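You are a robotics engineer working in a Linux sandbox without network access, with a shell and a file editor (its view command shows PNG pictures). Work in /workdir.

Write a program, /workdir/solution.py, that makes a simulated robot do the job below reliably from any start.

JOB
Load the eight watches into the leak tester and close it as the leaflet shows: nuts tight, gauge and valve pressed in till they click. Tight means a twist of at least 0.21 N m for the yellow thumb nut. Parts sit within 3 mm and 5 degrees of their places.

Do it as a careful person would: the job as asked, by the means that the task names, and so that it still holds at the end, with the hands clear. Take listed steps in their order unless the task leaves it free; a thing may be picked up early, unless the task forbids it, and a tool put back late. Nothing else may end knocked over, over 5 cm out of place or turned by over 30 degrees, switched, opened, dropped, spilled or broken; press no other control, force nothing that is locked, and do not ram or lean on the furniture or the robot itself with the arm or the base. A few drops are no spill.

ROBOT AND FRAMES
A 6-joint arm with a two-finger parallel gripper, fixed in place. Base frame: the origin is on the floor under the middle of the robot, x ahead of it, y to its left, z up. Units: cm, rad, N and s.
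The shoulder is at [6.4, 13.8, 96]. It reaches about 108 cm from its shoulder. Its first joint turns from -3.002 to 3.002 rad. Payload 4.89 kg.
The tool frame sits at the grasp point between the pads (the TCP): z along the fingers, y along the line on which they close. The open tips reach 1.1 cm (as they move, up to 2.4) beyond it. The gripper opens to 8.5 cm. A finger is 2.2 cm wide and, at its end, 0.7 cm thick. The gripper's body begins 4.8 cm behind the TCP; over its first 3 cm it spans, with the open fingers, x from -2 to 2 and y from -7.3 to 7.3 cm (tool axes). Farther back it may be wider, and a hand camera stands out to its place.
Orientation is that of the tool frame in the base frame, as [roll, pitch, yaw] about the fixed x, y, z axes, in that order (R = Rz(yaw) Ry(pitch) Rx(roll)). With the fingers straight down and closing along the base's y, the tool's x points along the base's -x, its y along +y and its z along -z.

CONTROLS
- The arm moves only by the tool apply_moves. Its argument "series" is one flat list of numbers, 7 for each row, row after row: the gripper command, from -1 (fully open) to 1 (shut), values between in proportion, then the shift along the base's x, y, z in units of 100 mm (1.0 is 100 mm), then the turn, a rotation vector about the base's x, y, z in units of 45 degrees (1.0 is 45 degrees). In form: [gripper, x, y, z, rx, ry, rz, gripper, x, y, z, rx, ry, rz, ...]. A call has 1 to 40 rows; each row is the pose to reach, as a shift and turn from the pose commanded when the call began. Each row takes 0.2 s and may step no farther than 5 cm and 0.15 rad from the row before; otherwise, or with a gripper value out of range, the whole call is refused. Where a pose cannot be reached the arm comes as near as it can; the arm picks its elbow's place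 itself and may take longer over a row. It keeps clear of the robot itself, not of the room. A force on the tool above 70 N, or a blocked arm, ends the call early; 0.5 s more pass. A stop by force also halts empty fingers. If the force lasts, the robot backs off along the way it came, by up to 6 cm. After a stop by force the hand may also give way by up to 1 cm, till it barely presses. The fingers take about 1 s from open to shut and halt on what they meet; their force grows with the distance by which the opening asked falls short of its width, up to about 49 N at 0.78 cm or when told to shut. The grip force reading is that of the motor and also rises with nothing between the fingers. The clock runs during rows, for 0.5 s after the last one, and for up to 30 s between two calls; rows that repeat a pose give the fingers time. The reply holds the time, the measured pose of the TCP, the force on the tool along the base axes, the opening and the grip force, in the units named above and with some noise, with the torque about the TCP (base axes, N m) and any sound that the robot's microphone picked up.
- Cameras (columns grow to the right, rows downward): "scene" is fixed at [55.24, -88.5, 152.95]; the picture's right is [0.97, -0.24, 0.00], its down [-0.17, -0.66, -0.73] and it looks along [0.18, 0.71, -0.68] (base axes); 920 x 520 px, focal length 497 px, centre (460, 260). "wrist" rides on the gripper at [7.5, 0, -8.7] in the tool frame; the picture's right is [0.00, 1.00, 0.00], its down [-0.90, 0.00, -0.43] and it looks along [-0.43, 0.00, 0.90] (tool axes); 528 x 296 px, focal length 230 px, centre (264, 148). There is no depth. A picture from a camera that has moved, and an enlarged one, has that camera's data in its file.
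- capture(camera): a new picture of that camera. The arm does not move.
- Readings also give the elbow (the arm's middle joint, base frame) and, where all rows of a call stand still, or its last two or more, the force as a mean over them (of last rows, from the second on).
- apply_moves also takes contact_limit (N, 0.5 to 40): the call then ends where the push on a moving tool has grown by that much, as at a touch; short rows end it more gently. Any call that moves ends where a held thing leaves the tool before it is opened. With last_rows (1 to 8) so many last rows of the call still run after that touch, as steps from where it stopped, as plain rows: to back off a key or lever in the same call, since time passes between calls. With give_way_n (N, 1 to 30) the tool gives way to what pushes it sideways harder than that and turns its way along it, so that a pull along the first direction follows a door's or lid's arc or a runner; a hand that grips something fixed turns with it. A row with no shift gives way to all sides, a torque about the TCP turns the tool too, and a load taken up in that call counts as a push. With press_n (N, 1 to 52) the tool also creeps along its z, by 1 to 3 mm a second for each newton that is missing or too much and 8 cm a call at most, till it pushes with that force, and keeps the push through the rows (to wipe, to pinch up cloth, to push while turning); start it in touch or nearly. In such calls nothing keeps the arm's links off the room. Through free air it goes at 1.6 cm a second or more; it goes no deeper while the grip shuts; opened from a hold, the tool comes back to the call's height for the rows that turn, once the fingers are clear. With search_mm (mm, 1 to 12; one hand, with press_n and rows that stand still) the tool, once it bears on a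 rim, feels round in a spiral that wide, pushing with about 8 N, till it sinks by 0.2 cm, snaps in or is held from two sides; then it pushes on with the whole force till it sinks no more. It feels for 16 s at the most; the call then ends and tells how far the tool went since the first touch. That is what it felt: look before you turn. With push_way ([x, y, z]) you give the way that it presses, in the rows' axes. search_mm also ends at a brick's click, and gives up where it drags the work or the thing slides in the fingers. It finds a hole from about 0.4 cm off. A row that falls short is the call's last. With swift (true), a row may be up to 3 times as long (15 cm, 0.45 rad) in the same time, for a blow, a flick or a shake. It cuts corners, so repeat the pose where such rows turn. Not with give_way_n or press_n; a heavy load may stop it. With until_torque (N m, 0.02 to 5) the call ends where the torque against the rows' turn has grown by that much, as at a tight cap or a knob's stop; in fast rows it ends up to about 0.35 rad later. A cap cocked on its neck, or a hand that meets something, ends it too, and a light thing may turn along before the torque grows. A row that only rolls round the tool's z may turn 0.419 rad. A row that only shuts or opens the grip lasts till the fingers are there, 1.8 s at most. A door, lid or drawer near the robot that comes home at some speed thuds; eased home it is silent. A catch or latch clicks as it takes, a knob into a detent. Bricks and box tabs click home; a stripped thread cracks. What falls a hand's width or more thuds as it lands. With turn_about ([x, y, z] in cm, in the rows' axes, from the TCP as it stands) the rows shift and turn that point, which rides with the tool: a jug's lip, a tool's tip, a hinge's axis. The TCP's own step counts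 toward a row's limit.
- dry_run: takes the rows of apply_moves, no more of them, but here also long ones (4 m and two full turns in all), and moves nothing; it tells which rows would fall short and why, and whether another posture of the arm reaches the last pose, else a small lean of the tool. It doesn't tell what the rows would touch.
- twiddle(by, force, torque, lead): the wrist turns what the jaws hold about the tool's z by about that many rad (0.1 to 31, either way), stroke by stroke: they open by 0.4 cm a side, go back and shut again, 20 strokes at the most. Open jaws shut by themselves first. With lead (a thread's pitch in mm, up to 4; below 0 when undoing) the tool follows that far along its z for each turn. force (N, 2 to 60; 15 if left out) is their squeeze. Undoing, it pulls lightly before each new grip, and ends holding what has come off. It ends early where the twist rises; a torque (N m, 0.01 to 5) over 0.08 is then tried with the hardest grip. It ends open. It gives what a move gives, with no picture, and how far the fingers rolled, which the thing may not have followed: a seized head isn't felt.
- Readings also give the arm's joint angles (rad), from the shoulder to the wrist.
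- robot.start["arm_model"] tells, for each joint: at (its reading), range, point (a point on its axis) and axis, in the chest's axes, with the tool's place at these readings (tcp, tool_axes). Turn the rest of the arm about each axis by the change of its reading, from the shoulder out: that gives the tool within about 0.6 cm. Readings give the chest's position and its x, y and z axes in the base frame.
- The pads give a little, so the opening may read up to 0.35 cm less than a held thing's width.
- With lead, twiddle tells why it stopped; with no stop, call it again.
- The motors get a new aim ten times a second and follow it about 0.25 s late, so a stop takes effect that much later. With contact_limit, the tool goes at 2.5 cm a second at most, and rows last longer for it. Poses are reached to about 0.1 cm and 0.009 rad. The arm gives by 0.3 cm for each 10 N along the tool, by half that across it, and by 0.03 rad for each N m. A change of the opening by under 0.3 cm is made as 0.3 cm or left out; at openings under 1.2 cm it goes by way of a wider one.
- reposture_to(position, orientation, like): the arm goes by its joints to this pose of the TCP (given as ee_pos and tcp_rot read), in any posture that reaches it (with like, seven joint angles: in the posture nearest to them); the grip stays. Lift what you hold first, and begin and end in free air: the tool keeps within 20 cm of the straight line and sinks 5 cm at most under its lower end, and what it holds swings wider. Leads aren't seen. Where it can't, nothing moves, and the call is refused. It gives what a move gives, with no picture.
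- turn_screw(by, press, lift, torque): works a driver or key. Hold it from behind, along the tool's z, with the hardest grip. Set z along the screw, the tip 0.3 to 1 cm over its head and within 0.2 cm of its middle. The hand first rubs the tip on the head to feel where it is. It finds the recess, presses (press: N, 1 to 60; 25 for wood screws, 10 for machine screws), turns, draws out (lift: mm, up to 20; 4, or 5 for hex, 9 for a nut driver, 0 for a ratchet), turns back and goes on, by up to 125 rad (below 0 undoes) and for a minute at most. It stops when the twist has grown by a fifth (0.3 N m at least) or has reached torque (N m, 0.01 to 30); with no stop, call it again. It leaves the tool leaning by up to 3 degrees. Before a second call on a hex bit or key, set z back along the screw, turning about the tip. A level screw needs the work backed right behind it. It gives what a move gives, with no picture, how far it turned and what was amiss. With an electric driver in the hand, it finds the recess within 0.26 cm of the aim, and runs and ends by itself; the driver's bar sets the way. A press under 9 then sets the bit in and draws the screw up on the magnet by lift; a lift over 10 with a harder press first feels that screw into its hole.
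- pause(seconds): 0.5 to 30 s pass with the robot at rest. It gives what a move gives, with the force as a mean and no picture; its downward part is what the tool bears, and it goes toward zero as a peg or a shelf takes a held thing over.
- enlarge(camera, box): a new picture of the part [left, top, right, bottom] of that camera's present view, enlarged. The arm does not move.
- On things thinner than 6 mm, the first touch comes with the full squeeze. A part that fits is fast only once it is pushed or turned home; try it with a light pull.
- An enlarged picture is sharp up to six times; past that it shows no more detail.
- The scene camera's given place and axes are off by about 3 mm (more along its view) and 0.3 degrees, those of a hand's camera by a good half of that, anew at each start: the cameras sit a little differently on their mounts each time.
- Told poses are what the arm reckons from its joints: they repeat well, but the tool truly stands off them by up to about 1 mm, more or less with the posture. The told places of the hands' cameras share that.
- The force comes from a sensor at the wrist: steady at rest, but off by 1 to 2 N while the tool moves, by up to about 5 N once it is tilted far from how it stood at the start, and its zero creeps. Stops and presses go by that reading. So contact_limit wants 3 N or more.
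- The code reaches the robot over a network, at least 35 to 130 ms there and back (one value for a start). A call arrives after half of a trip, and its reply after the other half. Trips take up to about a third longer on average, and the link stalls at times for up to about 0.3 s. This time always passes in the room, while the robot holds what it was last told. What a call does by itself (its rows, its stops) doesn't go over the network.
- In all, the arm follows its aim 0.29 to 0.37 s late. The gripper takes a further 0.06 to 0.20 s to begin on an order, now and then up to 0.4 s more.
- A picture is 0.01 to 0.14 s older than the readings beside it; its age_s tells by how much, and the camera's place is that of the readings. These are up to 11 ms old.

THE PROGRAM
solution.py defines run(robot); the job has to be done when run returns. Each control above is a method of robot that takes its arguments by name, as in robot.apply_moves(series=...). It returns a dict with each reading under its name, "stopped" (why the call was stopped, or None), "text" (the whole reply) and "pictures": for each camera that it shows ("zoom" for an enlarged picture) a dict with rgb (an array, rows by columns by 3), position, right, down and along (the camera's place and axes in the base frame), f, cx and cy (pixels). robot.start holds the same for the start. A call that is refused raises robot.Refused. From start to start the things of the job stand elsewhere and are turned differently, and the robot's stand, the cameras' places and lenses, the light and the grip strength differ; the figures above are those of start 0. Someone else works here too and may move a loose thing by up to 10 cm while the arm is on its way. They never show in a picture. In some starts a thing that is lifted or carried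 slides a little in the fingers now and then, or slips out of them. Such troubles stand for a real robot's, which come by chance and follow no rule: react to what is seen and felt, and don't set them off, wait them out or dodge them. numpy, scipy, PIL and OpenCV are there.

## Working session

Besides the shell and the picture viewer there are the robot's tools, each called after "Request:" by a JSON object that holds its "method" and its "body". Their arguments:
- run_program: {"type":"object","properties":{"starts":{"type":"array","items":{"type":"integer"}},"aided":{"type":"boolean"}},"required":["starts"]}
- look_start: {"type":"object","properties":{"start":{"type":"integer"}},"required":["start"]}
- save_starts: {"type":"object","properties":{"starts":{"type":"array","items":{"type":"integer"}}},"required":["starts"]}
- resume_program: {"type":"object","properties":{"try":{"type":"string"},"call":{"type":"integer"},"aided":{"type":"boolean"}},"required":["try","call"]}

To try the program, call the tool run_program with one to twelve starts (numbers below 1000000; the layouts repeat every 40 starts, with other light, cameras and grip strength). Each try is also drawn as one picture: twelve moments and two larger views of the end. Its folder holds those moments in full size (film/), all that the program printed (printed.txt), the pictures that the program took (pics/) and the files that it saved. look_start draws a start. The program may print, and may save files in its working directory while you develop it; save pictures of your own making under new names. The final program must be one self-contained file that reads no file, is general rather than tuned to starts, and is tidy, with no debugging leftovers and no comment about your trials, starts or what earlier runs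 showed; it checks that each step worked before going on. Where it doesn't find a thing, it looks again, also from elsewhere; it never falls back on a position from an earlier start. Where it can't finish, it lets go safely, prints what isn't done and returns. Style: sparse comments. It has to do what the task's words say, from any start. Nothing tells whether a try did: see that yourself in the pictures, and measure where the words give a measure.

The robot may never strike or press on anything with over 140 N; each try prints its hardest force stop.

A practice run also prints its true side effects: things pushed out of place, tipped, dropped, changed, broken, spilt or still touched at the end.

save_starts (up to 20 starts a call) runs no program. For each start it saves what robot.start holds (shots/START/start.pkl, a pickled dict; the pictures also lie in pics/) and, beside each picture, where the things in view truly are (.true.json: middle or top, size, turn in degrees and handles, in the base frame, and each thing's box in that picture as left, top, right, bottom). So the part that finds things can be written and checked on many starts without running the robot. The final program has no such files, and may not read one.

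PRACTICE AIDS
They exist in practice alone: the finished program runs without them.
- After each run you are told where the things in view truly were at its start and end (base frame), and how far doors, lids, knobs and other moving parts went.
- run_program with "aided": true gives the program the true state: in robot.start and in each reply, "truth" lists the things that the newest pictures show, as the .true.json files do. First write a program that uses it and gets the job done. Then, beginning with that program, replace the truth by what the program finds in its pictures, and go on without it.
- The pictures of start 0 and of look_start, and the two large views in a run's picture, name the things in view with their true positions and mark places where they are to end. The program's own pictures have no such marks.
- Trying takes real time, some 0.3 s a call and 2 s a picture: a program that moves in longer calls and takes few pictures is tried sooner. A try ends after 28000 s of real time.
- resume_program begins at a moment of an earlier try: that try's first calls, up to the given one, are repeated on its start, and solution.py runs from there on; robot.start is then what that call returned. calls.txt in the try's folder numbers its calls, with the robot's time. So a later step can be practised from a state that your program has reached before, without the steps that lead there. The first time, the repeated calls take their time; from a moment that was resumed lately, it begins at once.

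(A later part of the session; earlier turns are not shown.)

```bash
cd /workdir && ls && wc -l src/*.py && ls runs/050_start401 | head -80
```

```text
build.py
pics
runs
shots
solution.py
src
start0
tmp
tools
    93 src/0_head.py
   340 src/1_shapes.py
   451 src/2_vision.py
   138 src/3_arm.py
   234 src/4_bench.py
   265 src/5_plan.py
   227 src/6_hand.py
   150 src/7_scout.py
   455 src/8_job.py
    97 src/9_debug.py
  2450 total
c032.pkl
c050.pkl
c072.pkl
c152.pkl
c170.pkl
c192.pkl
c296.pkl
c314.pkl
c335.pkl
c364.pkl
c471.pkl
calls.txt
film
film.png
k001_calib_base.pkl
k002_scout_base.pkl
k003_scout_base.pkl
k004_scout_base.pkl
k005_scout_base.pkl
k006_scout_base.pkl
k007_scout_base.pkl
k008_wide_ring.pkl
k009_close_ring.pkl
k010_grip_ring.pkl
k011_hand_ring.pkl
k012_placed_ring.pkl
k013_wide_disc.pkl
k014_close_disc.pkl
k015_grip_disc.pkl
k016_hand_disc.pkl
k017_placed_disc.pkl
k018_wide_watch.pkl
k019_close_watch.pkl
k020_grip_watch.pkl
k021_hand_watch.pkl
k022_placed_watch.pkl
k023_wide_watch.pkl
k024_close_watch.pkl
k025_grip_watch.pkl
k026_hand_watch.pkl
k027_placed_watch.pkl
k028_wide_watch.pkl
k029_close_watch.pkl
k030_grip_watch.pkl
k031_hand_watch.pkl
k032_placed_watch.pkl
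k033_wide_watch.pkl
k034_close_watch.pkl
k035_grip_watch.pkl
k036_hand_watch.pkl
k037_placed_watch.pkl
k038_wide_spacer.pkl
k039_close_spacer.pkl
k040_grip_spacer.pkl
k041_hand_spacer.pkl
k042_placed_spacer.pkl
k043_wide_disc.pkl
k044_close_disc.pkl
k045_grip_disc.pkl
k046_hand_disc.pkl
k047_placed_disc.pkl
k048_wide_watch.pkl
k049_close_watch.pkl
k050_grip_watch.pkl
k051_hand_watch.pkl
k052_placed_watch.pkl
k053_wide_watch.pkl
k054_close_watch.pkl
k055_grip_watch.pkl
k056_hand_watch.pkl
k057_placed_watch.pkl
k058_wide_watch.pkl
k059_close_watch.pkl
k060_close_watch.pkl
k061_grip_watch.pkl
k062_hand_watch.pkl
k063_placed_watch.pkl
k064_wide_watch.pkl
k065_close_watch.pkl
k066_close_watch.pkl
```

```bash
cd /workdir && cat src/8_job.py
```

```text
LID_SEAT, THREAD_START, NUT_SEAT = 8.6, 10.66, 9.9
PITCH, TIGHT = 1.25, 0.32
# The turns that a disc's play on the post allows.
PLAY = np.linspace(-0.15, 0.15, 7)
# The push that the pads can pass on without sliding.
GRIP_PUSH = 28.0
# The height at which a part has arrived when it touches, if not nearly none.
ARRIVED = {"ring": 1.25, "valve": 0.8, "gauge": 0.6, "lid": 0.17, "watch": 0.32}


class Seat:
    """A kind of part, the poses in which it may end, and the height at which it meets its guide."""

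    def __init__(self, kind, goals, entry):
        self.kind, self.goals, self.entry = kind, goals, entry

    def vacant(self, bench):
        taken = [T[:3, 3] for kind, T in bench.fitted if kind == self.kind]
        return [goal for goal in self.goals if all(np.linalg.norm(goal[:3, 3] - p) > 1.5 for p in taken)]

    def goal_of(self, T):
        """The goal in which a part with a pose sits, or None."""
        shape, nut = SHAPES[self.kind], self.kind == "nut"
        tilt, high = (0.07, 0.14) if self.kind == "watch" else (min(0.25 / shape.radius + 0.01, 0.1), 0.3)
        for goal in self.goals:
            off = inverse(goal) @ T
            square = shape.period is None or nut or abs(wrap(yaw_of(off), shape.period)) < 0.1
            down = tilt_of(off) < tilt and (-1.1 if nut else -0.4) < off[2, 3] < high
            if square and down and np.linalg.norm(off[:2, 3]) < 0.3:
                return goal
        return None


class Job:
    def __init__(self, robot):
        self.robot, self.hand = robot, Hand(robot)
        self.arm, self.scout = self.hand.arm, Scout(self.hand)
        self.bench, self.planner, self.pockets = None, None, None
        self.done, self.doubted, self.drags = [], [], 0

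    def begin(self):
        if self.bench: return  #DBG
        self.scout.find_tester()
        self.bench, self.planner = self.scout.bench, Planner(self.arm, self.scout.bench)
        self.scout.survey()

    def choose(self, kind, goals):
        bench, planner = self.bench, self.planner
        while True:
            parts = bench.fallen or bench.all_of(kind)
            straight = filter(None, (planner.direct(part, goals) for part in parts if part.kind == kind))
            straight = sorted(straight, key=lambda plan: plan.cost - 2 * plan.part.rank)
            aside = (planner.indirect(part, goals if part.kind == kind else None) for part in parts)
            making_room = (planner.indirect(other, None) for part in parts for other in bench.neighbours(part))
            hides_watches = bench.fallen and self.pockets and kind in LARGE
            plan = next(filter(None, chain(aside if hides_watches else [], straight, aside, making_room)), None)
            if plan:
                return plan
            if any(part.barred for part in parts):
                for part in parts:
                    part.barred = []
            elif not self.scout.finds_more(kind) and not any(map(self.drag, parts)):
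                raise Trouble("no %s could be found or reached" % kind)

    def drag(self, part):
        """Moves a small part that no grip can take out of its corner, with the shut fingers behind it or on it."""
        bench, shape = self.bench, SHAPES[part.kind]
        if part.kind in LARGE or part not in bench.sure or self.drags >= 8:
            return False
        heights, points = carry(part.pose, shape.cloud)[:, 2], bench.obstacles(part.middle, bench.things(part))
        beside = points[(points[:, 2] > heights.min() + 0.4) & (points[:, 2] < heights.max()), :2] - part.middle[:2]

        def hindrance(stroke):
            gaps = np.linalg.norm(beside - np.linspace(stroke[:2] / 4, stroke[:2], 4)[:, None], axis=2)
            return np.maximum(shape.radius + 0.3 - gaps, 0).sum() + 0.01 * stroke @ unit(part.middle - self.arm.hip)

        strokes = [s for s in 4.0 * heading(np.arange(16) * PI / 8) if bench.inland(part.middle + s) > 4.0]
        top, foot = (np.append(part.middle[:2], z) for z in (heights.max() - 0.9, heights.min() + 0.35))
        on_top = [pinch(top, k * PI / 6, lean, 0.0) for lean in LEANS for k in range(12)]
        bench.forget(part)
        for stroke in sorted(strokes, key=hindrance)[self.drags % 3:]:
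            log("DRAG", part, stroke)  #DBG
            behind = [pinch(foot - unit(stroke) * (shape.radius + 1.5), bearing(stroke) + k * PI / 2, lean, 0.0)
                      for lean in LEANS[:3] for k in (1, 3, 0, 2)]
            if self.hand.push_at(behind, 0.25, 8.0, 1.3 * stroke) or self.hand.push_at(on_top, 0.3, 8.0, stroke):
                self.drags += 1
                self.scout.search(part.kind)
                return True
        bench.loose.append(part)
        return False

    def reach_for(self, plan):
        """Brings the open fingers just over a part and measures it; False if things are not as planned."""
        hand, arm, bench, part, grip = self.hand, self.arm, self.bench, plan.part, plan.grip
        planned = part.pose
        hand.travel(arm.within(hand.raised(grip.before(part, 3.5))))
        arm.open(grip.width + 2 * plan.gap)
        view = hand.look()
        keep("wide", [view], part.kind, part.pose)  #DBG
        bench.add_mat(view)
        bench.update(view)
        if part in bench.loose and (part.rank < 1.0 or part.kind in LYING) and not part.inspected:
            if not bench.examine(part, [hand.look(part.middle, SHAPES[part.kind].radius + 2.5)], True):
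                return self.doubt(part, grip)
        if part not in bench.loose or displacement(part.kind, planned, part.pose) > 1.0:
            log("not as planned", part, part in bench.loose)  #DBG
            return False
        points, pick = bench.obstacles(part.middle, bench.things(part)), part.pose @ grip.tool
        cramped = room(pick, grip.width, plan.gap, points, bench.z - 0.1) < 0.1
        if cramped or hand.go(grip.before(part, 3.5), contact_limit=6.0):
            log("BARRED on the way")  #DBG
            part.barred.append(grip)
            return False
        if not bench.examine(part, hand.views_of(part.kind, part.pose)):
            return self.doubt(part, grip)
        return displacement(part.kind, planned, part.pose) < 1.5

    def doubt(self, part, grip):
        """Looks afresh for a part that is not as the map had it; if that recurs, from other sides."""
        log("DOUBT", part)  #DBG
        bench, kind = self.bench, part.kind
        times = len(overlapping(kind, part.middle, self.doubted))
        self.doubted.append(part)
        self.hand.withdraw()
        if times % 2 == 0:
            self.scout.look_at(part.middle, 36, bearing(part.middle - self.arm.hip))
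        if bench.lacking(kind) > 0 and not overlapping(kind, part.middle, bench.sure):
            self.scout.inspect(kind, [part.middle], 0.4 * times, [part.pose])
        for again in overlapping(kind, part.middle, bench.all_of(kind)) if times > 1 else []:
            again.barred = part.barred + [grip]
        return False

    def take(self, plan):
        hand, arm, bench, part, grip = self.hand, self.arm, self.bench, plan.part, plan.grip
        if not self.reach_for(plan):
            return False
        pick = part.pose @ grip.tool
        hand.go(grip.before(part, 3.0), rest=0)
        blocked = hand.go(pick, pace=0.5, contact_limit=5.0)
        if blocked and arm.pose[2, 3] < pick[2, 3] + 0.25:
            blocked = hand.go(above(arm.aim, 0.12))
        if blocked or not hand.close_on(part, grip, plan.final):
            log("BARRED", blocked, arm.pose[2, 3] - pick[2, 3], arm.width)  #DBG
            arm.open(grip.width + 2 * plan.gap)
            hand.go(grip.before(part, 3.0))
            part.barred.append(grip)
            return False
        on_stand = part.kind == "ring" and part.pose[2, 3] > bench.z + 0.6 and not bench.on_tester(part.middle, 6.0)
        if on_stand and not bench.fixed:
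            bench.fixed.append(("stand", frame([*part.pose[:2, 3], bench.z])))
        return True

    def lay_down(self, goal=None):
        """Sets the load on a free spot of the mat, else back where it lay; returns its pose there."""
        hand, bench, kind = self.hand, self.bench, self.hand.held.kind
        for _ in range(5):
            if goal is None:
                poses = (self.planner.free_poses(Fit(*hand.load[0]), hand.held.grip, tilt)
                         for tilt in RESTS.get(kind, (0.0,)))
                goal = next(chain.from_iterable(poses), hand.held.origin)
            if goal is None:
                break
            hand.travel(self.arm.within(hand.raised(hand.holding_at(goal))))
            bench.update(hand.look(), hand.load)
            hand.has_slid()
            part = Fit(kind, goal, rank=1.2)
            if goal is hand.held.origin or self.planner.clear_for(part, hand.held.grip):
                hand.travel(hand.holding_at(goal, 2.5))
                if hand.lower(goal, 2.0, 4.0) < 0.7:
                    hand.let_go(0.5)
                    hand.withdraw()
                    bench.last_seen[kind] = part.middle
                    if tilt_of(goal) < 0.1:
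                        bench.loose.append(part)
                    return goal
                bench.fixed.append(("block", frame([*goal[:2, 3], bench.z])))
            goal = None
        raise Trouble("there was no room to set the %s down" % kind)

    def fill(self, seat):
        """Fits parts till a seat is full, starting afresh whenever something goes amiss."""
        hand, bench, lost, tries = self.hand, self.bench, None, Counter()
        while seat.vacant(bench):
            tries[len(bench.fitted)] += 1
            if tries[len(bench.fitted)] > 24:
                raise Trouble("the %s could not be fitted" % seat.kind)
            try:
                if hand.held:
                    self.lay_down()
                if lost:
                    self.scout.search(lost)
                    if lost in LARGE and bench.lacking(lost) > 0 and not self.scout.finds_more(lost):
                        raise Trouble("a %s was lost from sight" % lost)
                    lost = None
                if self.pockets and self.pockets.vacant(bench):
                    self.follow_disc(self.scout.upset or tries[len(bench.fitted)] > 1)
                if self.scout.upset and not bench.fallen:
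                    self.restore_watches()
                if self.accept_fallen(seat) or not seat.vacant(bench):
                    continue
                plan = self.choose(seat.kind, seat.vacant(bench))
                log("\nplan", plan.part, "final" if plan.final else "RELAY", "tool", show(plan.part.pose @ plan.grip.tool), "cost %.2f" % plan.cost, plan.gap, "goal", show(plan.goal))  #DBG
                if not self.take(plan):
                    continue
                if not plan.final:
                    lost = plan.part.kind if tilt_of(self.lay_down(plan.goal)) > 0.1 else None
                    continue
                goal = self.insert(seat)
                if goal is not None and not self.confirm(seat, goal):
                    lost = seat.kind
            except Slipped:
                lost, T = hand.load[0]
                log("SLIPPED", lost, show(T), self.arm.state["time"], self.arm.width, self.arm.state["grasp_force"], extra(self.arm.state))  #DBG
                hand.held, bench.last_seen[lost] = None, SHAPES[lost].middle(T)
                print(f"A {lost} slipped out of the fingers.")
            except Setback:
                log("SETBACK")  #DBG
                continue

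    def follow_disc(self, afresh):
        """A knock can turn the uppermost disc on its post, and the pockets with it."""
        bench, views = self.bench, [self.scout.top_view() if afresh else self.scout.reference]
        k = max(k for k, (kind, _) in enumerate(bench.fitted) if kind == "disc")
        was, others = bench.fitted[k][1], bench.tester[:1] + bench.fitted[k + 1:] + bench.known
        fits = [settle(views, "disc", was @ frame(yaw=turn), others, 0.2) for turn in PLAY]
        fit, same = max(fits, key=lambda fit: fit.support), judge(views, "disc", was, others)
        move = about(was[:3, 3], UP * yaw_of(inverse(was) @ fit.pose))
        log("disc now", afresh, fit, "same %.2f" % same.support, show(inverse(was) @ fit.pose))  #DBG
        if fit.support > max(0.5, same.support + 0.05) and fit.seen > 100 and abs(yaw_of(move)) > 0.02:
            bench.fitted[k:] = [(kind, move @ T if kind in ("disc", "watch") else T) for kind, T in bench.fitted[k:]]
            self.pockets.goals = [move @ T for T in self.pockets.goals]

    def restore_watches(self):
        """Looks at each uncovered watch after a fall, and puts back any that was knocked out of its pocket."""
        bench, missing = self.bench, False
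        for thing in [thing for thing in bench.fitted if thing[0] == "watch"] if self.pockets else []:
            if self.pockets.goal_of(thing[1]) is not None:
                play = [about(bench.base[:3, 3], UP * turn) @ thing[1] for turn in PLAY]
                self.hand.face(thing[1][:3, 3], 20, yaw_of(bench.base) - 1.5)
                bench.fitted = [other for other in bench.fitted if other is not thing]
                missing |= not self.confirm(Seat("watch", play, 0.5), thing[1])
        if missing:
            self.scout.search("watch")
        self.scout.upset = False
        self.scout.record()
        if self.pockets:
            self.fill(self.pockets)

    def accept_fallen(self, seat):
        """Leaves a part that needs no more than to lie in its seat where it has fallen into it."""
        for part in self.bench.all_of(seat.kind) if seat.kind in LARGE + ("spacer",) else []:
            goal = seat.goal_of(part.pose)
            if goal is not None:
                self.bench.loose.remove(part)
                self.confirm(seat, goal)
                return True
        return False

    def insert(self, seat):
        """Brings the load into its seat and lets go; returns its pose there, or None if it did not go in."""
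        hand, kind = self.hand, seat.kind
        for attempt in range(5):
            goal = self.planner.best_goal(kind, hand.held.grip, seat.vacant(self.bench), self.bench.things())[1]
            if goal is None:
                return None
            aimed = self.planner.leaned(goal, hand.held.grip)
            hover = max(seat.entry + 0.8, 2.2)
            hand.travel(hand.holding_at(aimed, hover))
            if hand.has_slid():
                continue
            arrived = ARRIVED.get(kind, 0.25)
            left = hand.lower(aimed, seat.entry + 0.4)
            if arrived < left < seat.entry + 0.3 and (attempt or kind == "lid"):
                hand.press(10.0, search_mm=3.0)
                left = hand.height_over(aimed)
                log("FELT", left, show(inverse(aimed) @ hand.load[0][1]))  #DBG
            if left <= arrived:
                self.fasten(kind, aimed)
                if hand.held:
                    hand.let_go()
                hand.withdraw(goal[2, 3] + SHAPES[kind].height + 1.0)
                return goal
            log("STUCK", kind, left)  #DBG
            hand.go(hand.holding_at(aimed, hover), pace=1.0)
        self.lay_down()
        self.scout.check_seat(goal[:3, 3])
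        return None

    def fasten(self, kind, goal):
        hand = self.hand
        if kind == "barrel":
            for _ in range(5):
                if apart(hand.load[0][1], goal) > 0.045:
                    hand.lower(goal, 0.4)
        if kind == "nut":
            hand.held = None
            self.turn_nut(33.0, 0.07, 3)
        if kind in ("valve", "gauge"):
            self.arm.heard = ""
            hand.press(GRIP_PUSH, 15)

    def turn_nut(self, angle, torque, stops=1):
        """Screws the nut between the fingers down; tells whether that ended at the torque."""
        if FAST: self.arm.open(3.9); return True  #DBG
        reached = False
        while angle > 0.5 and stops:
            state = self.robot.twiddle(by=min(angle, 17.0), force=15.0, torque=torque, lead=PITCH)
            log("twiddle", state["ee_pos"], state["fingers rolled"], state["stopped"], extra(state))  #DBG
            self.arm.state = state
            self.arm.aim = self.arm.pose
            reached = "twist" in (state["stopped"] or "")
            angle -= max(abs(state["fingers rolled"]), 2.0)
            stops -= bool(state["stopped"])
        self.arm.open(3.9)
        return reached

    def bed_ring(self, ring, goal):
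        """Presses the ring down on the side where it hangs on the boss."""
        sides = product(bearing(-ring[:3, 2]) + np.array([0.0, 0.25, -0.25, 0.5, -0.5]), (PI / 2, -PI / 2))
        poses = [pinch(goal[:3, 3] + heading(a) * 8.1 + UP * 0.3, a + turn, 0.0, 0.0) for a, turn in sides]
        self.hand.push_at(poses, 0.12)

    def push_home(self, fit, goal):
        """Presses on the top of a valve or gauge that stands in its port till it clicks; returns its new fit."""
        kind, top = fit.kind, goal[:3, 3] + UP * (SHAPES[fit.kind].height - 0.4)
        for force in (42.0, 52.0, 52.0):
            if not self.arm.latched and fit.merit > 0.5 and apart(fit.pose, goal) < 0.4:
                poses = [pinch(top, k * PI / 6, lean, 0.0) for lean in LEANS[:3] for k in range(12)]
                self.hand.push_at(sorted(poses, key=lambda T: self.planner.roll_cost(T) - tilt_of(T)), 0.6, force)
                fit = placed(self.hand.views_of(kind, goal), kind, goal, self.bench.tester)
                log("PUSHED", force, self.arm.heard, fit, show(inverse(goal) @ fit.pose))  #DBG
        return fit

    def confirm(self, seat, goal):
        """Checks in pictures that a part sits in its place, else maps it as loose; False if it is not to be seen."""
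        hand, bench, kind = self.hand, self.bench, seat.kind
        seated = shifted(goal, UP * (NUT_SEAT + 0.1 - THREAD_START)) if kind == "nut" else goal
        if FAST: seated = goal  #DBG
        views = hand.views_of(kind, seated)
        fit = placed(views, kind, seated, bench.tester)
        log("placed", fit, show(inverse(seated) @ fit.pose))  #DBG
        keep("placed", views, kind, seated)  #DBG
        if kind == "ring" and seat.goal_of(fit.pose) is None and apart(fit.pose, goal) < 0.4:
            self.bed_ring(fit.pose, goal)
        if kind in ("valve", "gauge"):
            fit = self.push_home(fit, goal)
        if fit.merit < 0.5 or seat.goal_of(fit.pose) is None:
            bench.last_seen[kind] = SHAPES[kind].middle(seated)
            fit = self.scout.measure(kind, [bench.last_seen[kind]], hints=[seated, fit.pose])
            if fit is None:
                return False
            if seat.goal_of(fit.pose) is None:
                bench.enter(fit)
                return True
        if kind in ("valve", "gauge") and not self.arm.latched:
            raise Trouble("the %s did not click" % kind)
        if kind == "disc":
            seated = goal @ frame(yaw=wrap(yaw_of(fit.pose) - yaw_of(goal), PI / 2))
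            seated = settle(views, kind, seated, bench.tester, 0.1).pose
        bench.fitted.append((kind, shifted(seated, UP * (fit.pose[2, 3] - seated[2, 3])) if kind == "nut" else seated))
        if kind in ("disc", "lid"):
            self.pockets = None
        if not self.scout.upset:
            self.scout.record()
        return True

    def around(self, z, count, spot=(0, 0)):
        return [self.bench.base @ frame((spot[0], spot[1], z), yaw=k * 2 * PI / count) for k in range(count)]

    def fit_part(self, kind, z, top, count=24, spot=(0, 0)):
        self.fill(Seat(kind, self.around(z, count, spot), top - z))

    def load_watches(self):
        disc = [T for kind, T in self.bench.fitted if kind == "disc"][-1]
        goals = [disc @ frame(heading(a) * POCKET + UP * DISC_PLATE, yaw=a) for a in np.arange(4) * PI / 2]
        self.pockets = Seat("watch", goals, 0.5)
        self.fill(self.pockets)

    def fit_nuts(self):
        """Runs all nuts down before any is tightened, so that the lid stays level."""
        for stud in STUDS:
            self.fit_part("nut", THREAD_START, STUD_TOP, 14, stud)
        for _ in range(2):
            for k in sorted(range(-3, 0), key=lambda k: -self.bench.fitted[k][1][2, 3]):
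                self.tighten(k)
        self.scout.record()

    def tighten(self, index):
        """Turns a fitted nut till the twist is reached, and sees that it then bears on the lid."""
        hand, bench, grip = self.hand, self.bench, grips("nut", np.eye(4), True)[0]
        for _ in range(3):
            nut = bench.fitted[index][1]
            goals = [nut @ frame(yaw=a) for a in np.arange(14) * PI / 7]
            goal = self.planner.best_goal("nut", grip, goals, [("base", bench.base)])[1]
            if goal is None:
                break
            pick = self.planner.leaned(goal, grip) @ grip.tool
            self.arm.open(4.2)
            hand.travel(shifted(pick, UP * 2.8))
            if FAST: return  #DBG
            hand.go(pick, pace=0.5, contact_limit=5.0)
            tight = self.turn_nut(34.0, TIGHT)
            hand.withdraw()
            seated = shifted(nut, UP * (bench.z + NUT_SEAT - nut[2, 3]))
            fit = placed(hand.views_of("nut", seated), "nut", seated, bench.tester[:-3])
            log("tightened", tight, fit, show(inverse(seated) @ fit.pose))  #DBG
            bench.fitted[index] = "nut", shifted(nut, UP * (fit.pose[2, 3] - nut[2, 3]))
            if tight and fit.merit > 0.5 and fit.pose[2, 3] < seated[2, 3] + 0.3:
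                return
        raise Trouble("a nut did not get tight")

    def steps(self):
        return [("ring", lambda: self.fit_part("ring", PLATE_TOP, BOSS_TOP + 0.2)),
                ("lower disc", lambda: self.fit_part("disc", BOSS_TOP, POST_TOP, 4)),
                ("lower watches", self.load_watches),
                ("lower spacer", lambda: self.fit_part("spacer", 4.4, POST_TOP)),
                ("upper disc", lambda: self.fit_part("disc", 5.6, POST_TOP, 4)),
                ("upper watches", self.load_watches),
                ("upper spacer", lambda: self.fit_part("spacer", 7.2, POST_TOP)),
                ("barrel", lambda: self.fit_part("barrel", RING_TOP, STUD_TOP)),
                ("lid", lambda: self.fit_part("lid", LID_SEAT, STUD_TOP - 0.4, 3)),
                ("nuts", self.fit_nuts),
                ("valve", lambda: self.fit_part("valve", PORT[2] - 1.0, PORT[2], 24, PORT)),
                ("gauge", lambda: self.fit_part("gauge", LID_SEAT + 2.5, LID_SEAT + 3.5))]

    def finish(self):
        hand, arm = self.hand, self.arm
        if hand.held:
            with suppress(Exception):
                self.lay_down()
        if hand.held and not arm.empty:
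            arm.move(shifted(arm.aim, UP * (self.bench.z - arm.aim[2, 3])), pace=0.5, contact_limit=4.0)
        hand.held = None
        arm.open(arm.width + 0.8)
        if self.bench:
            hand.withdraw()


def run(robot):
    robot = Counted(robot)  #DBG
    job = Job(robot)
    job = resumed(robot) or job  #DBG
    try:
        job.begin()
        for name, step in job.steps():
            if name in job.done: continue  #DBG
            checkpoint(job, name)  #DBG
            step()
            job.done.append(name)
    except Exception as trouble:
        import traceback; log(traceback.format_exc())  #DBG
        left = ", ".join(name for name, _ in job.steps() if name not in job.done)
        print(f"Stopped: {trouble}. Not done: {left}.")
    with suppress(Trouble, robot.Refused):
        job.finish()
```

```bash
cd /workdir && cat src/4_bench.py src/5_plan.py
```

```text
COUNTS = {"ring": 1, "disc": 2, "lid": 1, "block": 1, "barrel": 1, "nut": 3, "spacer": 2, "valve": 1, "gauge": 1,
          "watch": 8}
CELLS = np.dstack(np.meshgrid(np.arange(-30.0, 130), np.arange(-120.0, 120), [BENCH], indexing="ij"))


def mat_cells(view):
    ahead = (CELLS - view.eye) @ view.pose[:3, 2] > 5
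    return (view.sample(view.mask("mat"), view.project(CELLS)) > 0.6) & ahead


def cells_of(points, fine=1):
    cells = np.round((points[:, :2] - CELLS[0, 0, :2]) * fine).astype(int)
    return tuple(np.clip(cells, 0, np.array(CELLS.shape[:2]) * fine - 1).T)


def widened(image, cells):
    return cv2.dilate(image, cv2.getStructuringElement(cv2.MORPH_ELLIPSE, (2 * cells + 1,) * 2))


def largest(mask):
    count, labels, stats, _ = cv2.connectedComponentsWithStats(mask.astype(np.uint8))
    return labels == 1 + stats[1:, cv2.CC_STAT_AREA].argmax() if count > 1 else mask


def overlapping(kind, place, fits):
    body = {"lid": 7.4, "block": 2.0, "gauge": 1.0, "watch": 1.9}
    return [fit for fit in fits if np.linalg.norm((fit.middle - place)[:2])
            < 0.75 * sum(body.get(k, SHAPES[k].radius) for k in (kind, fit.kind))]


class Bench:
    """What is known to lie where: the tester with its fitted parts, the loose parts, the leaflet."""

    def __init__(self, base):
        self.base, self.z = base, base[2, 3]
        self.loose, self.fitted, self.fixed = [], [], []
        self.mat = np.zeros(CELLS.shape[:2], bool)
        self.leaflet = np.zeros((0, 3))
        self.leaflet_foot, self.last_seen = None, {}

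    def add_mat(self, view):
        self.mat |= cv2.morphologyEx(mat_cells(view).astype(np.uint8), cv2.MORPH_OPEN, np.ones((3, 3))) > 0
        self.outline = cv2.convexHull(CELLS[largest(self.mat)][:, :2].astype(np.float32))

    def inland(self, place):
        return cv2.pointPolygonTest(self.outline, (float(place[0]), float(place[1])), True)

    def find_leaflet(self, view):
        """Takes the lower edge of the large bare patch behind the tester for the leaflet's foot."""
        local = np.dstack(np.meshgrid(np.arange(12.5, 42, 0.5), np.arange(-32, 32, 0.5), [0.0], indexing="ij"))
        white = view.sample(view.mask("white") * view.uncovered(self.tester), view.project(carry(self.base, local)))
        patch = largest(cv2.morphologyEx((white > 0.5).astype(np.uint8), cv2.MORPH_OPEN, np.ones((2, 2))) > 0)
        hull = cv2.convexHull(local[patch][:, :2].astype(np.float32)) if patch.sum() > 150 else np.zeros((0, 1, 2))
        corners = cv2.approxPolyDP(hull, 1.0, True)[:, 0] if len(hull) else []
        sides = [(a, b) for a, b in zip(corners, np.roll(corners, -1, 0))
                 if a[1] - b[1] > max(18, 2 * abs(a[0] - b[0]))]
        if sides:
            a, b = (np.append(p, 0.0) for p in max(sides, key=lambda side: side[0][1] - side[1][1]))
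            along = unit(b - a)
            self.leaflet_foot = carry(self.base, [a - 2 * along, b + 2 * along])
            slope = self.base[:3, :3] @ np.cross(UP, along) * 0.45 + UP
            foot = np.linspace(*self.leaflet_foot, 45)
            self.leaflet = np.vstack([foot + slope * h for h in np.arange(0.0, 30.0)])
            log("leaflet", a, b)  #DBG

    def behind_leaflet(self, place):
        if self.leaflet_foot is None:
            return False
        a, b = self.leaflet_foot
        return np.cross(b - a, place - a)[2] > 0 and -0.15 < (place - a) @ (b - a) / ((b - a) @ (b - a)) < 1.15

    @property
    def tester(self):
        return [("base", self.base)] + self.fitted

    @property
    def fallen(self):
        return [fit for fit in self.loose if fit.inspected and self.on_tester(fit.middle, 1.0)]

    @property
    def ceiling(self):
        tops = [carry(fit.pose, SHAPES[fit.kind].cloud)[:, 2].max() for fit in self.loose if fit.inspected]
        return max(tops + [self.z + STUD_TOP]) + 2.0

    def things(self, but=None):
        return self.tester + self.fixed + [(fit.kind, fit.pose) for fit in self.loose if fit is not but]

    def all_of(self, kind):
        return sorted((fit for fit in self.loose if fit.kind == kind), key=lambda fit: -fit.rank)

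    def sure_of(self, kind):
        return [fit for fit in self.sure if fit.kind == kind]

    def lacking(self, kind):
        return self.wanted(kind) - len(self.sure_of(kind))

    def obstacles(self, near, things, reach=25.0):
        points = np.vstack([carry(T, SHAPES[kind].cloud) for kind, T in things] + [self.leaflet])
        return points[np.linalg.norm(points[:, :2] - near[:2], axis=1) < reach]

    def heights(self, things, fine):
        points = self.obstacles(self.base[:3, 3], things, 200.0)
        heights = np.full(np.array(self.mat.shape) * fine, self.z, np.float32)
        np.maximum.at(heights, cells_of(points, fine), points[:, 2])
        return heights

    def relief(self):
        """The height to stay above at each half centimetre. Any low part may be anywhere, the barrel near its place."""
        barrels = [("barrel", shifted(fit.pose, 10 * heading(a)))
                   for fit in self.all_of("barrel") for a in np.arange(16) * PI / 8]
        return np.maximum(widened(self.heights(self.things() + barrels, 2), 3), self.z + 3.5)

    def landings(self, kind, eye, place):
        """Where a fallen part seen toward a place may have its middle: on or round what lies there, or higher."""
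        path = eye + np.outer(np.arange(8.0, 120.0, 0.25), unit(place - eye))
        heights, shape = self.heights(self.tester + self.known, 1), SHAPES[kind]
        lowest = np.minimum(cv2.medianBlur(heights, 3), self.z + (RING_TOP if kind == "barrel" else np.inf))
        tops = lowest, widened(heights, int(shape.radius)) + 4.0 * (kind == "barrel")
        ends = [(path[:, 2] < top[cells_of(path)] + shape.height / 2 + 0.4).argmax() for top in tops]
        stride = 18 if kind in LARGE else 8
        return path[np.arange(ends[0], ends[1] - stride // 2, -stride)]

    def oddities(self, view, kind):
        things, colour, radius = self.tester + self.fixed + self.known, CUES[kind][0], SHAPES[kind].radius
        odd = view.mask("bare") * (1 - view.mask("blue")) * view.uncovered([(k, T) for k, T in things if k != "lid"])
        if colour in ("red", "orange", "gold", "blue"):
            alike = [(k, T) for k, T in things if k in CUES and CUES[k][0] == colour]
            odd = np.maximum(odd, view.mask(colour) * view.uncovered(alike))
        odd, places = view.plan(odd, self.z + 1.0, 0.15)
        inside = np.zeros(self.mat.shape, np.uint8)
        cv2.fillConvexPoly(inside, (self.outline[:, 0] - CELLS[0, 0, :2])[:, ::-1].astype(np.int32), 1)
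        inside = cv2.erode(inside, np.ones((3, 3)))[cells_of(places.reshape(-1, 3))].reshape(odd.shape)
        spots = blobs(odd * inside > 0.5, places, 0.4 * radius, 1.3 * radius + 1.5)
        return [spot for spot in spots if not self.behind_leaflet(spot)]

    def free_spots(self, part, hip):
        taken = ~self.mat
        taken[cells_of(self.obstacles(hip, self.things(part), 150.0))] = True
        space = cv2.distanceTransform((~taken).astype(np.uint8), cv2.DIST_L2, 5)[::2, ::2] - SHAPES[part.kind].radius
        spots, away = CELLS[::2, ::2] * [1, 1, 0] + UP * self.z, np.linalg.norm(CELLS[::2, ::2, :2] - hip[:2], axis=2)
        cost = np.linalg.norm(spots - part.middle, axis=2) - 6 * np.minimum(space, 5.0) + 10 * np.maximum(away - 86, 0)
        margin, farthest = (0.8, 97.0) if part.kind in LARGE else (2.0, 86.0)
        good = (space > margin) & (away > 50) & (away < farthest)
        return spots[good][np.argsort(cost[good])]

    def near(self, fit):
        things = self.tester + [(other.kind, other.pose) for other in self.sure if other is not fit]
        return [(kind, T) for kind, T in things if apart(T, fit.pose) < SHAPES[kind].radius + 12]

    @property
    def sure(self):
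        return [fit for fit in self.loose if fit.rank > 0.9]

    @property
    def known(self):
        return [(fit.kind, fit.pose) for fit in self.sure]

    def shown(self, view, fit, load):
        probes = fit.middle + 0.9 * min(SHAPES[fit.kind].radius, 7.4) * heading(np.arange(12) * PI / 6)
        return view.sees(probes, self.near(fit) + load).mean()

    def on_tester(self, place, margin=0.0):
        return abs(carry(inverse(self.base), place)[:2]).max() < 11.0 + margin

    def possible(self, place):
        return self.inland(place) > 0.5 and not self.behind_leaflet(place) and not self.on_tester(place)

    def update(self, view, load=()):
        load = list(load)
        for fit in list(self.loose):
            if self.shown(view, fit, load) > 0.8:
                again = settle([view], fit.kind, fit.pose, self.near(fit) + load)
                unlike = again.merit < 0.35 and (again.support < 0.45 or again.colour < 0.3)
                if again.support < 0.3 if fit.inspected else unlike:
                    self.forget(fit)
                elif view.scale(fit.middle) > 0.9 * fit.scale and not fit.inspected:
                    fit.pose, fit.scale = again.pose, view.scale(fit.middle)
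        for kinds in (LARGE, SMALL):
            sure, found = [fit for fit in self.sure if kinds is SMALL or fit.kind != "block"], []
            unknown = view.uncovered(self.tester + self.known + load + (self.fixed if kinds is SMALL else []))
            for kind in (kind for kind in kinds if self.wanted(kind, load)):
                for place, cue in seeds(view, kind, self.z, unknown):
                    if self.possible(place) and not overlapping(kind, place, sure):
                        fit = match(view, kind, place, self.z, 1.5 if kind == "gauge" else 0.9, self.tester + load)
                        fit.rank, fit.scale = fit.merit + 0.3 * cue, view.scale(place)
                        if self.possible(fit.middle) and self.shown(view, fit, load) > 0.6:
                            found.append(fit)
            for fit in sorted(found, key=lambda fit: -fit.rank):
                rivals = overlapping(fit.kind, fit.middle, self.loose)
                if fit.rank > max([0.8 if kinds is LARGE else 0.62] + [rival.rank + 0.02 for rival in rivals]):
                    self.loose = [other for other in self.loose if other not in rivals] + [fit]
        self.loose = [fit for kind in COUNTS for k, fit in enumerate(self.all_of(kind))
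                      if k < self.wanted(kind, load) or fit.rank > 0.9]

    def vacate(self, fit):
        self.loose.remove(fit)
        self.mat |= np.linalg.norm(CELLS[..., :2] - fit.middle[:2], axis=2) < SHAPES[fit.kind].radius + 1.5

    def forget(self, fit):
        log("forget", fit)  #DBG
        self.loose.remove(fit)
        self.last_seen[fit.kind] = fit.middle

    def examine(self, fit, views, afresh=False):
        """Measures a part in close pictures; False if they do not bear it out."""
        near = self.near(fit)
        best = refit(views, fit.kind, fit.pose, near, fit.inspected)
        if (afresh or best.merit < 0.7) and not fit.inspected:
            other = match(views[0], fit.kind, fit.middle, self.z, others=near)
            best = other if other.merit > best.merit + 0.05 else best
        log("close", best, "was", show(fit.pose))  #DBG
        keep("close", views, fit.kind, best.pose)  #DBG
        if best.support < 0.45 if fit.inspected else best.merit < 0.7:
            self.forget(fit)
            return False
        fit.pose, fit.rank, fit.scale = best.pose, max(fit.rank, best.merit + 0.3), views[0].scale(fit.middle)
        return True

    def enter(self, fit):
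        fit.rank, fit.inspected = 1.4, True
        if fit.kind in ("spacer", "barrel") and fit.pose[:3, 2] @ (UP - unit(fit.middle) * [0.2, 0.2, 0]) < 0:
            fit.pose = overturned(fit.kind, fit.pose)
        if tilt_of(fit.pose) * SHAPES[fit.kind].radius < 0.15 and abs(fit.pose[2, 3] - self.z) < 0.2:
            fit.pose = frame([*fit.pose[:2, 3], self.z], yaw=yaw_of(fit.pose))
        doubtful = overlapping(fit.kind, fit.middle, [other for other in self.loose if other not in self.sure])
        self.loose = [other for other in self.loose if other not in doubtful] + [fit]

    def neighbours(self, fit):
        gaps = [(apart(other.pose, fit.pose) - SHAPES[other.kind].radius, other) for other in self.loose
                if other is not fit and other.kind != "block"]
        return [other for gap, other in sorted(gaps, key=lambda pair: pair[0]) if gap < 8.0]

    def wanted(self, kind, load=()):
        return COUNTS[kind] - sum(other == kind for other, _ in self.fitted + list(load))
# Width between the pads, height of the fingertips over the foot, distance from the axis, number of headings.
HOLDS = {"ring": (0.94, 0.08, 7.28, 24), "barrel": (0.61, 5.3, 7.145, 24), "disc": (2.4, 0.85, 0, 4),
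         "watch": (3.9, 0.2, 0, 2), "spacer": (2.4, 0.25, 0, 12), "lid": (3.0, 1.5, 0, 12),
         "nut": (2.9, 0.55, 0, 14), "gauge": (4.4, 2.0, 0, 12), "valve": (2.0, 2.2, 0, 12)}
LEANS = (0.0, 0.15, 0.3, 0.45, 0.6, 0.75, 0.9)
# The tilts at which a part may be set down, best first. From the small ones it tips upright.
RESTS = {"watch": (0.0, 0.5, 1.1, PI / 2, PI), "nut": (0.0, 0.35, PI / 2, PI), "spacer": (0.0, 0.7, PI / 2),
         "valve": (LYING["valve"][0][0], PI), "gauge": (LYING["gauge"][0][0], 0.0, PI / 2, PI)}


class Grip:
    """A way to hold a part: the tool's pose in the part's frame, the part's width, and a cost."""

    def __init__(self, tool, width, cost):
        self.tool, self.width, self.cost = tool, width, cost

    def before(self, part, distance):
        """A tool pose on the way in to a part; a barrel on its side is entered through its open end."""
        pick = part.pose @ self.tool
        endwise = part.kind == "barrel" and tilt_of(part.pose) > 0.7
        return pick @ frame(-UP * 1.4 * distance) if endwise else above(pick, distance)

    def like(self, other):
        _, across, along = (self.tool[:3, :3] * other.tool[:3, :3]).sum(0)
        return abs(across) > 0.93 and along > 0.96 and np.linalg.norm((self.tool - other.tool)[:3, 3]) < 0.6


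def pinch(spot, yaw, lean, width):
    """The tool with the lowest corner of its pads at the height of a spot and the pads over it."""
    R = pointing(yaw, lean)
    tip = spot + heading(yaw) * 1.1 * np.cos(lean) * np.clip(lean / 0.8, -1, 1) + UP * 1.1 * abs(np.sin(lean))
    return frame(tip - R[:, 2] * tip_reach(width), R)


def upright_across(axis):
    return unit(UP - axis * axis[2])


def above(pick, height):
    """A pose on the way down to a pick, along which the fingers pass the part."""
    return shifted(pick, upright_across(pick[:3, 1]) * height)


def lying_grips(kind, pose, final):
    found, stem = [], bearing(-pose[:3, 2])
    spots = ((3.1, 2.0), (1.45, 1.6), (3.9, 2.0), (-0.2, 0.9)) if kind == "valve" else ((2.8, 4.4), (3.2, 4.4))
    for rank, (along, width) in enumerate(spots[:1] if final else spots):
        middle = carry(pose, UP * along)
        for lean in np.arange(-0.6, 0.9, 0.1):
            rest = abs(tilt_of(pose) - lean)
            depth = 0.5 + 0.11 * along if kind == "valve" else 0.9 + 0.6 * abs(np.sin(lean)) - 0.3 * rank
            for side in (1, -1) if rest < 0.87 or not final else ():
                tool = pinch(middle - UP * depth, stem + (side < 0) * PI, side * lean, width)
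                cost = 0.5 * abs(lean) + (1.2 * rest if final else 0.3 * rank) + 0.1 * (side * lean > 0)
                found.append(Grip(inverse(pose) @ tool, width, cost))
    if kind == "valve" and not final:
        for yaw, aside, lean in product((stem + PI / 2, stem - PI / 2), (0.0, 0.8, -0.8), (0.0, 0.4, -0.4)):
            tool = pinch(carry(pose, UP * 1.9) + heading(yaw) * aside - UP * 0.7, yaw, lean, 3.8)
            found.append(Grip(inverse(pose) @ tool, 3.8, 1.2 + 0.3 * abs(aside) + abs(lean)))
    return found


def standing_grips(kind, final):
    width, low, radius, count = HOLDS[kind]
    if not final and kind in ("watch", "disc"):
        count *= 2
    if not final and kind in ("watch", "spacer", "nut"):
        low = 0.15
    leans = LEANS if not final else LEANS[:5] if kind in ("lid", "gauge", "valve") else LEANS[:1]
    lifts = (0.0, {"ring": 0.15, "watch": 0.27}[kind]) if kind in ("ring", "watch") else (0.0,)
    found, both_ways = [], {side * lean for lean in leans for side in (1, -1)}
    for lean, k, offset, lift in product(both_ways, range(count), {radius, -radius}, lifts):
        yaw, across = k * 2 * PI / count, 3.3 if kind == "watch" and count == 4 and k % 2 else width
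        tool = pinch(heading(yaw + PI / 2) * offset + UP * (low + lift), yaw, lean, across)
        found.append(Grip(tool, across, 2 * abs(lean) + 0.1 * (lean < 0) + 0.2 * (across != width) + 1.5 * (lift > 0)))
    return found


def tumbled_grips(kind, pose):
    shape, R, found = SHAPES[kind], pose[:3, :3], []
    pinches = [(R[:, 2], shape.height / 2, shape.height, 1.0)]
    if kind == "watch":
        pinches += [(R[:, 1], 0.55, 3.9, 0.0), (R[:, 0], 0.55, 3.3, 0.5)]
    else:
        level = unit(np.cross(UP + [1e-6, 0, 0], R[:, 2]))
        pinches += [(turned(R[:, 2] * a) @ level, WAISTS[kind], HOLDS[kind][0], 0.0) for a in np.arange(9) * PI / 9]
    for axis, height, width, cost in (p for p in pinches if abs(p[0][2]) < 0.7):
        middle, up = carry(pose, UP * height), upright_across(axis)
        local = inverse(pose) @ frame(middle, np.column_stack([np.cross(axis, up), axis, up]))
        deepest = min(((middle - carry(pose, shape.cloud)) @ up).max() - 0.15, 0.9)
        asides = (0.0, 0.5, -0.5, 1.0, -1.0) if kind == "watch" else (0.0, 0.4, -0.4)
        depths = np.arange(deepest, -0.2, -0.28)
        for yaw, lean, depth, aside in product((0.0, PI), np.arange(-1.0, 0.9, 0.2), depths, asides):
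            more = 0.5 * abs(lean) + 2 * abs(axis[2]) + 3 * (deepest - depth) + 1.2 * abs(aside)
            found.append(Grip(local @ pinch([aside, 0, -depth], yaw, lean, width), width, 0.8 + cost + more))
    return found


def grips(kind, pose, final):
    """The ways to take a part, cheapest first; by the final ones it can be fitted."""
    tilt, found = tilt_of(pose), []
    if kind in LYING and 0.4 < tilt < 1.75:
        found += lying_grips(kind, pose, final)
    elif tilt < 0.75 or kind in LARGE:
        found += standing_grips(kind, final)
    if kind in SMALL and not final:
        found += tumbled_grips(kind, pose)
    return sorted(found, key=lambda grip: grip.cost)


def rest_turn(kind, grip, tilt):
    """How a held part is turned to be set down with a tilt, and how awkward that is for the hand."""
    a = np.arange(4) * PI / 2 if kind == "watch" else bearing(grip.tool[:3, 1]) + np.arange(24) * PI / 12
    up = (heading(a) * np.sin(tilt) + UP * np.cos(tilt)) @ grip.tool[:3, :3]
    lean = np.arctan2(-up[:, 0], -up[:, 2])
    foot = ((SHAPES[kind].hull - grip.tool[:3, 3]) @ grip.tool[:3, :3] @ up.T).min(0)
    tips = (hand_corners(grip.width)[[0, 4]] @ up.T).min((0, 1))
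    possible = (lean > -1.1) & (lean < 0.92) & (abs(up[:, 1]) < 0.4) & (foot - tips < 0.25)
    cost = np.where(possible, 0.3 * abs(lean) + 3 * abs(up[:, 1]), np.inf)
    return turned(heading(a[cost.argmin()] - PI / 2) * tilt), cost.min()


def laid(kind, R, spot):
    shape = SHAPES[kind]
    return frame(spot - R[:, 2] * [1, 1, 0] * shape.height / 2 - UP * (shape.cloud @ R[2]).min(), R)


def distance_to_hand(T, width, points):
    local, boxes = (points - T[:3, 3]) @ T[:3, :3], hand_boxes(width)
    x, y, z = local.T
    local = local[(abs(y) < 9.0) & (abs(x) < np.where(z < -6.7, 11.0, 3.5)) & (z < 4.0), None]
    outside = np.maximum(np.maximum(boxes[:, 0] - local, local - boxes[:, 1]), 0)
    return np.sqrt((outside ** 2).sum(2).min(initial=2.25))


@lru_cache(maxsize=None)
def hand_corners(width):
    return np.array([box_corners(box) for box in hand_boxes(width)])


def room(T, width, gap, points, floor):
    """The clearance of the hand coming down to a pose with a gap on either side of a part."""
    lowest = np.minimum(*(carry(T, hand_corners(w))[..., 2].min(1) for w in (width, width + 2 * gap)))
    tips, rest = lowest[[0, 1, 4, 5]].min(), np.delete(lowest, [0, 1, 4, 5]).min()
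    if tips < floor + 0.02:
        return 0.0
    points = points[points[:, 2] > min(tips, rest - 1.0) - 0.02]
    clear, wide = rest - floor - 0.5, width + 2 * gap
    for height, opening in ((0, wide), (0, width), (1.2, wide), (2.5, wide), (6, wide)):
        if clear > 0:
            clear = min(clear, distance_to_hand(above(T, height), opening, points))
    return clear


def crown_in_view(T, points):
    """Whether the hand camera can see the near side of a watch that is taken with a tool pose."""
    sight = carry(T, np.linspace((2.1, -0.6, 1.0), (7.5, 0.0, -8.7), 24))
    return not len(points) or cKDTree(sight).query(points)[0].min() > 0.8


class Plan:
    def __init__(self, part, grip, gap, goal, cost, final):
        self.part, self.grip, self.gap, self.goal, self.cost, self.final = part, grip, gap, goal, cost, final


class Planner:
    def __init__(self, arm, bench):
        self.arm, self.bench = arm, bench

    def arm_clear(self, T):
        under = self.arm.underside(T)
        if under[:, 2].min() > self.bench.z + 14:
            return True
        return (under[:, 2] > self.bench.relief()[cells_of(under, 2)] + 1.0).all()

    def pick_cost(self, pose, grip, points, barred=()):
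        """The cost of a pick and the gap to leave at each finger."""
        T = pose @ grip.tool
        reached = tilt_of(T) > 2.0 and self.arm.reaches(T, 1.0) and self.arm.reaches(above(T, 4.0), 0.6)
        if reached and not any(map(grip.like, barred)):
            for gap in (0.8, 0.45, 0.25):
                clear = room(T, grip.width, gap, points, self.bench.z)
                if clear > min(0.3, 0.6 * gap) and self.arm_clear(T):
                    return 0.3 / clear + (0.8 - gap) + self.roll_cost(T), gap
        return np.inf, 0.0

    def roll_cost(self, T):
        roll = abs(self.arm.roll(T))
        return 0.04 * roll + max(0.0, roll - 2.7)

    def best_goal(self, kind, grip, goals, others=()):
        best = np.inf, None
        for goal in goals:
            T = (shifted(goal, UP * (BOSS_TOP - PLATE_TOP)) if kind == "ring" else goal) @ grip.tool
            cost = self.roll_cost(T) + 0.2 * max(0.0, 3.0 - self.arm.spare(T))
            if cost + 0.2 < best[0] and self.arm.reaches(T, -3.0 if kind == "nut" else 1.0):
                points = self.bench.obstacles(goal[:3, 3], others)
                points = points[np.linalg.norm(points[:, :2] - goal[:2, 3], axis=1) > 0.8]
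                clear = room(shifted(T, UP * 0.3 * (kind == "watch")), grip.width, 0.3, points, self.bench.z)
                if clear > 0.25 and cost + 0.3 / clear < best[0] and self.arm_clear(T):
                    best = cost + 0.3 / clear, goal
        return best

    def direct(self, part, goals, pose=None):
        pose, barred, best = (part.pose, part.barred, None) if pose is None else (pose, (), None)
        points = self.bench.obstacles(pose[:3, 3], self.bench.things(part))
        for grip in grips(part.kind, pose, True):
            if best and grip.cost + 0.4 >= best.cost:
                break
            if part.kind == "watch" and not crown_in_view(pose @ grip.tool, points):
                continue
            cost, gap = self.pick_cost(pose, grip, points, barred)
            if cost + grip.cost + 0.2 < (best.cost if best else np.inf):
                more, goal = self.best_goal(part.kind, grip, goals, self.bench.things(part))
                if cost + grip.cost + more < (best.cost if best else np.inf):
                    best = Plan(part, grip, gap, goal, cost + grip.cost + more, True)
        return best

    def free_poses(self, part, grip, tilt):
        R, cost = rest_turn(part.kind, grip, tilt)
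        facing = bearing((part.pose @ grip.tool)[:3, 1]) - bearing(R @ grip.tool[:3, 1])
        for spot in self.bench.free_spots(part, self.arm.hip)[:40] if np.isfinite(cost) else []:
            for turn in np.array([0, 1, -1, 2, -2, 3, -3, 4, -4, 5, -5, 6]) * PI / 6:
                pose = laid(part.kind, turned(UP * (facing + turn)) @ R, spot)
                if self.clear_for(Fit(part.kind, pose), grip, part):
                    yield pose

    def clear_for(self, part, grip, but=None):
        T = part.pose @ grip.tool
        if not (self.arm.reaches(T, 3.0) and self.arm_clear(T)):
            return False
        points = self.bench.obstacles(part.middle, self.bench.things(but), 35.0)
        free = np.linalg.norm((points - part.middle)[:, :2], axis=1) > SHAPES[part.kind].radius + 1.0
        return free.all() and room(T, grip.width, 0.8, points, self.bench.z - 0.3) > 0.8

    def leaned(self, goal, grip):
        """A goal at the edge of the arm's reach, tipped just enough for the hand to get there."""
        axis = heading(bearing(goal[:3, 3] - self.arm.hip) - PI / 2)
        for lean in np.arange(0.0, 0.15, 0.005):
            T = about(goal[:3, 3], axis * lean) @ goal
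            if self.arm.spare(shifted(T, UP * 1.5) @ grip.tool) > 0.4:
                break
        return T

    def picks(self, part, pose, tilt):
        """Cost, gap and grip of the picks from a pose after which a part can be set down with a tilt."""
        points = self.bench.obstacles(pose[:3, 3], self.bench.things(part), 35.0)
        choices = [(grip.cost + rest_turn(part.kind, grip, tilt)[1], grip) for grip in grips(part.kind, pose, False)]
        for cost, grip in sorted((c for c in choices if np.isfinite(c[0])), key=lambda c: c[0]):
            more, gap = self.pick_cost(pose, grip, points, part.barred if pose is part.pose else ())
            if np.isfinite(more):
                yield cost + more, gap, grip

    def indirect(self, part, goals):
        """A plan that lays a part down where it can be taken afresh, and nearer to upright if it has tumbled."""
        rests = RESTS.get(part.kind, (0.0,))
        for rank, tilt in enumerate(rests):
            if rank and tilt > tilt_of(part.pose) + 0.8:
                break
            for cost, gap, grip in sorted(islice(self.picks(part, part.pose, tilt), 30), key=lambda c: c[0])[:5]:
                for pose in islice(self.free_poses(part, grip, tilt), 12 if rank else 30):
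                    onward = (any(self.picks(part, pose, better)) for better in rests[:rank])
                    if not goals or self.direct(part, goals, pose) or any(onward):
                        return Plan(part, grip, gap, pose, cost, False)
        return None
```

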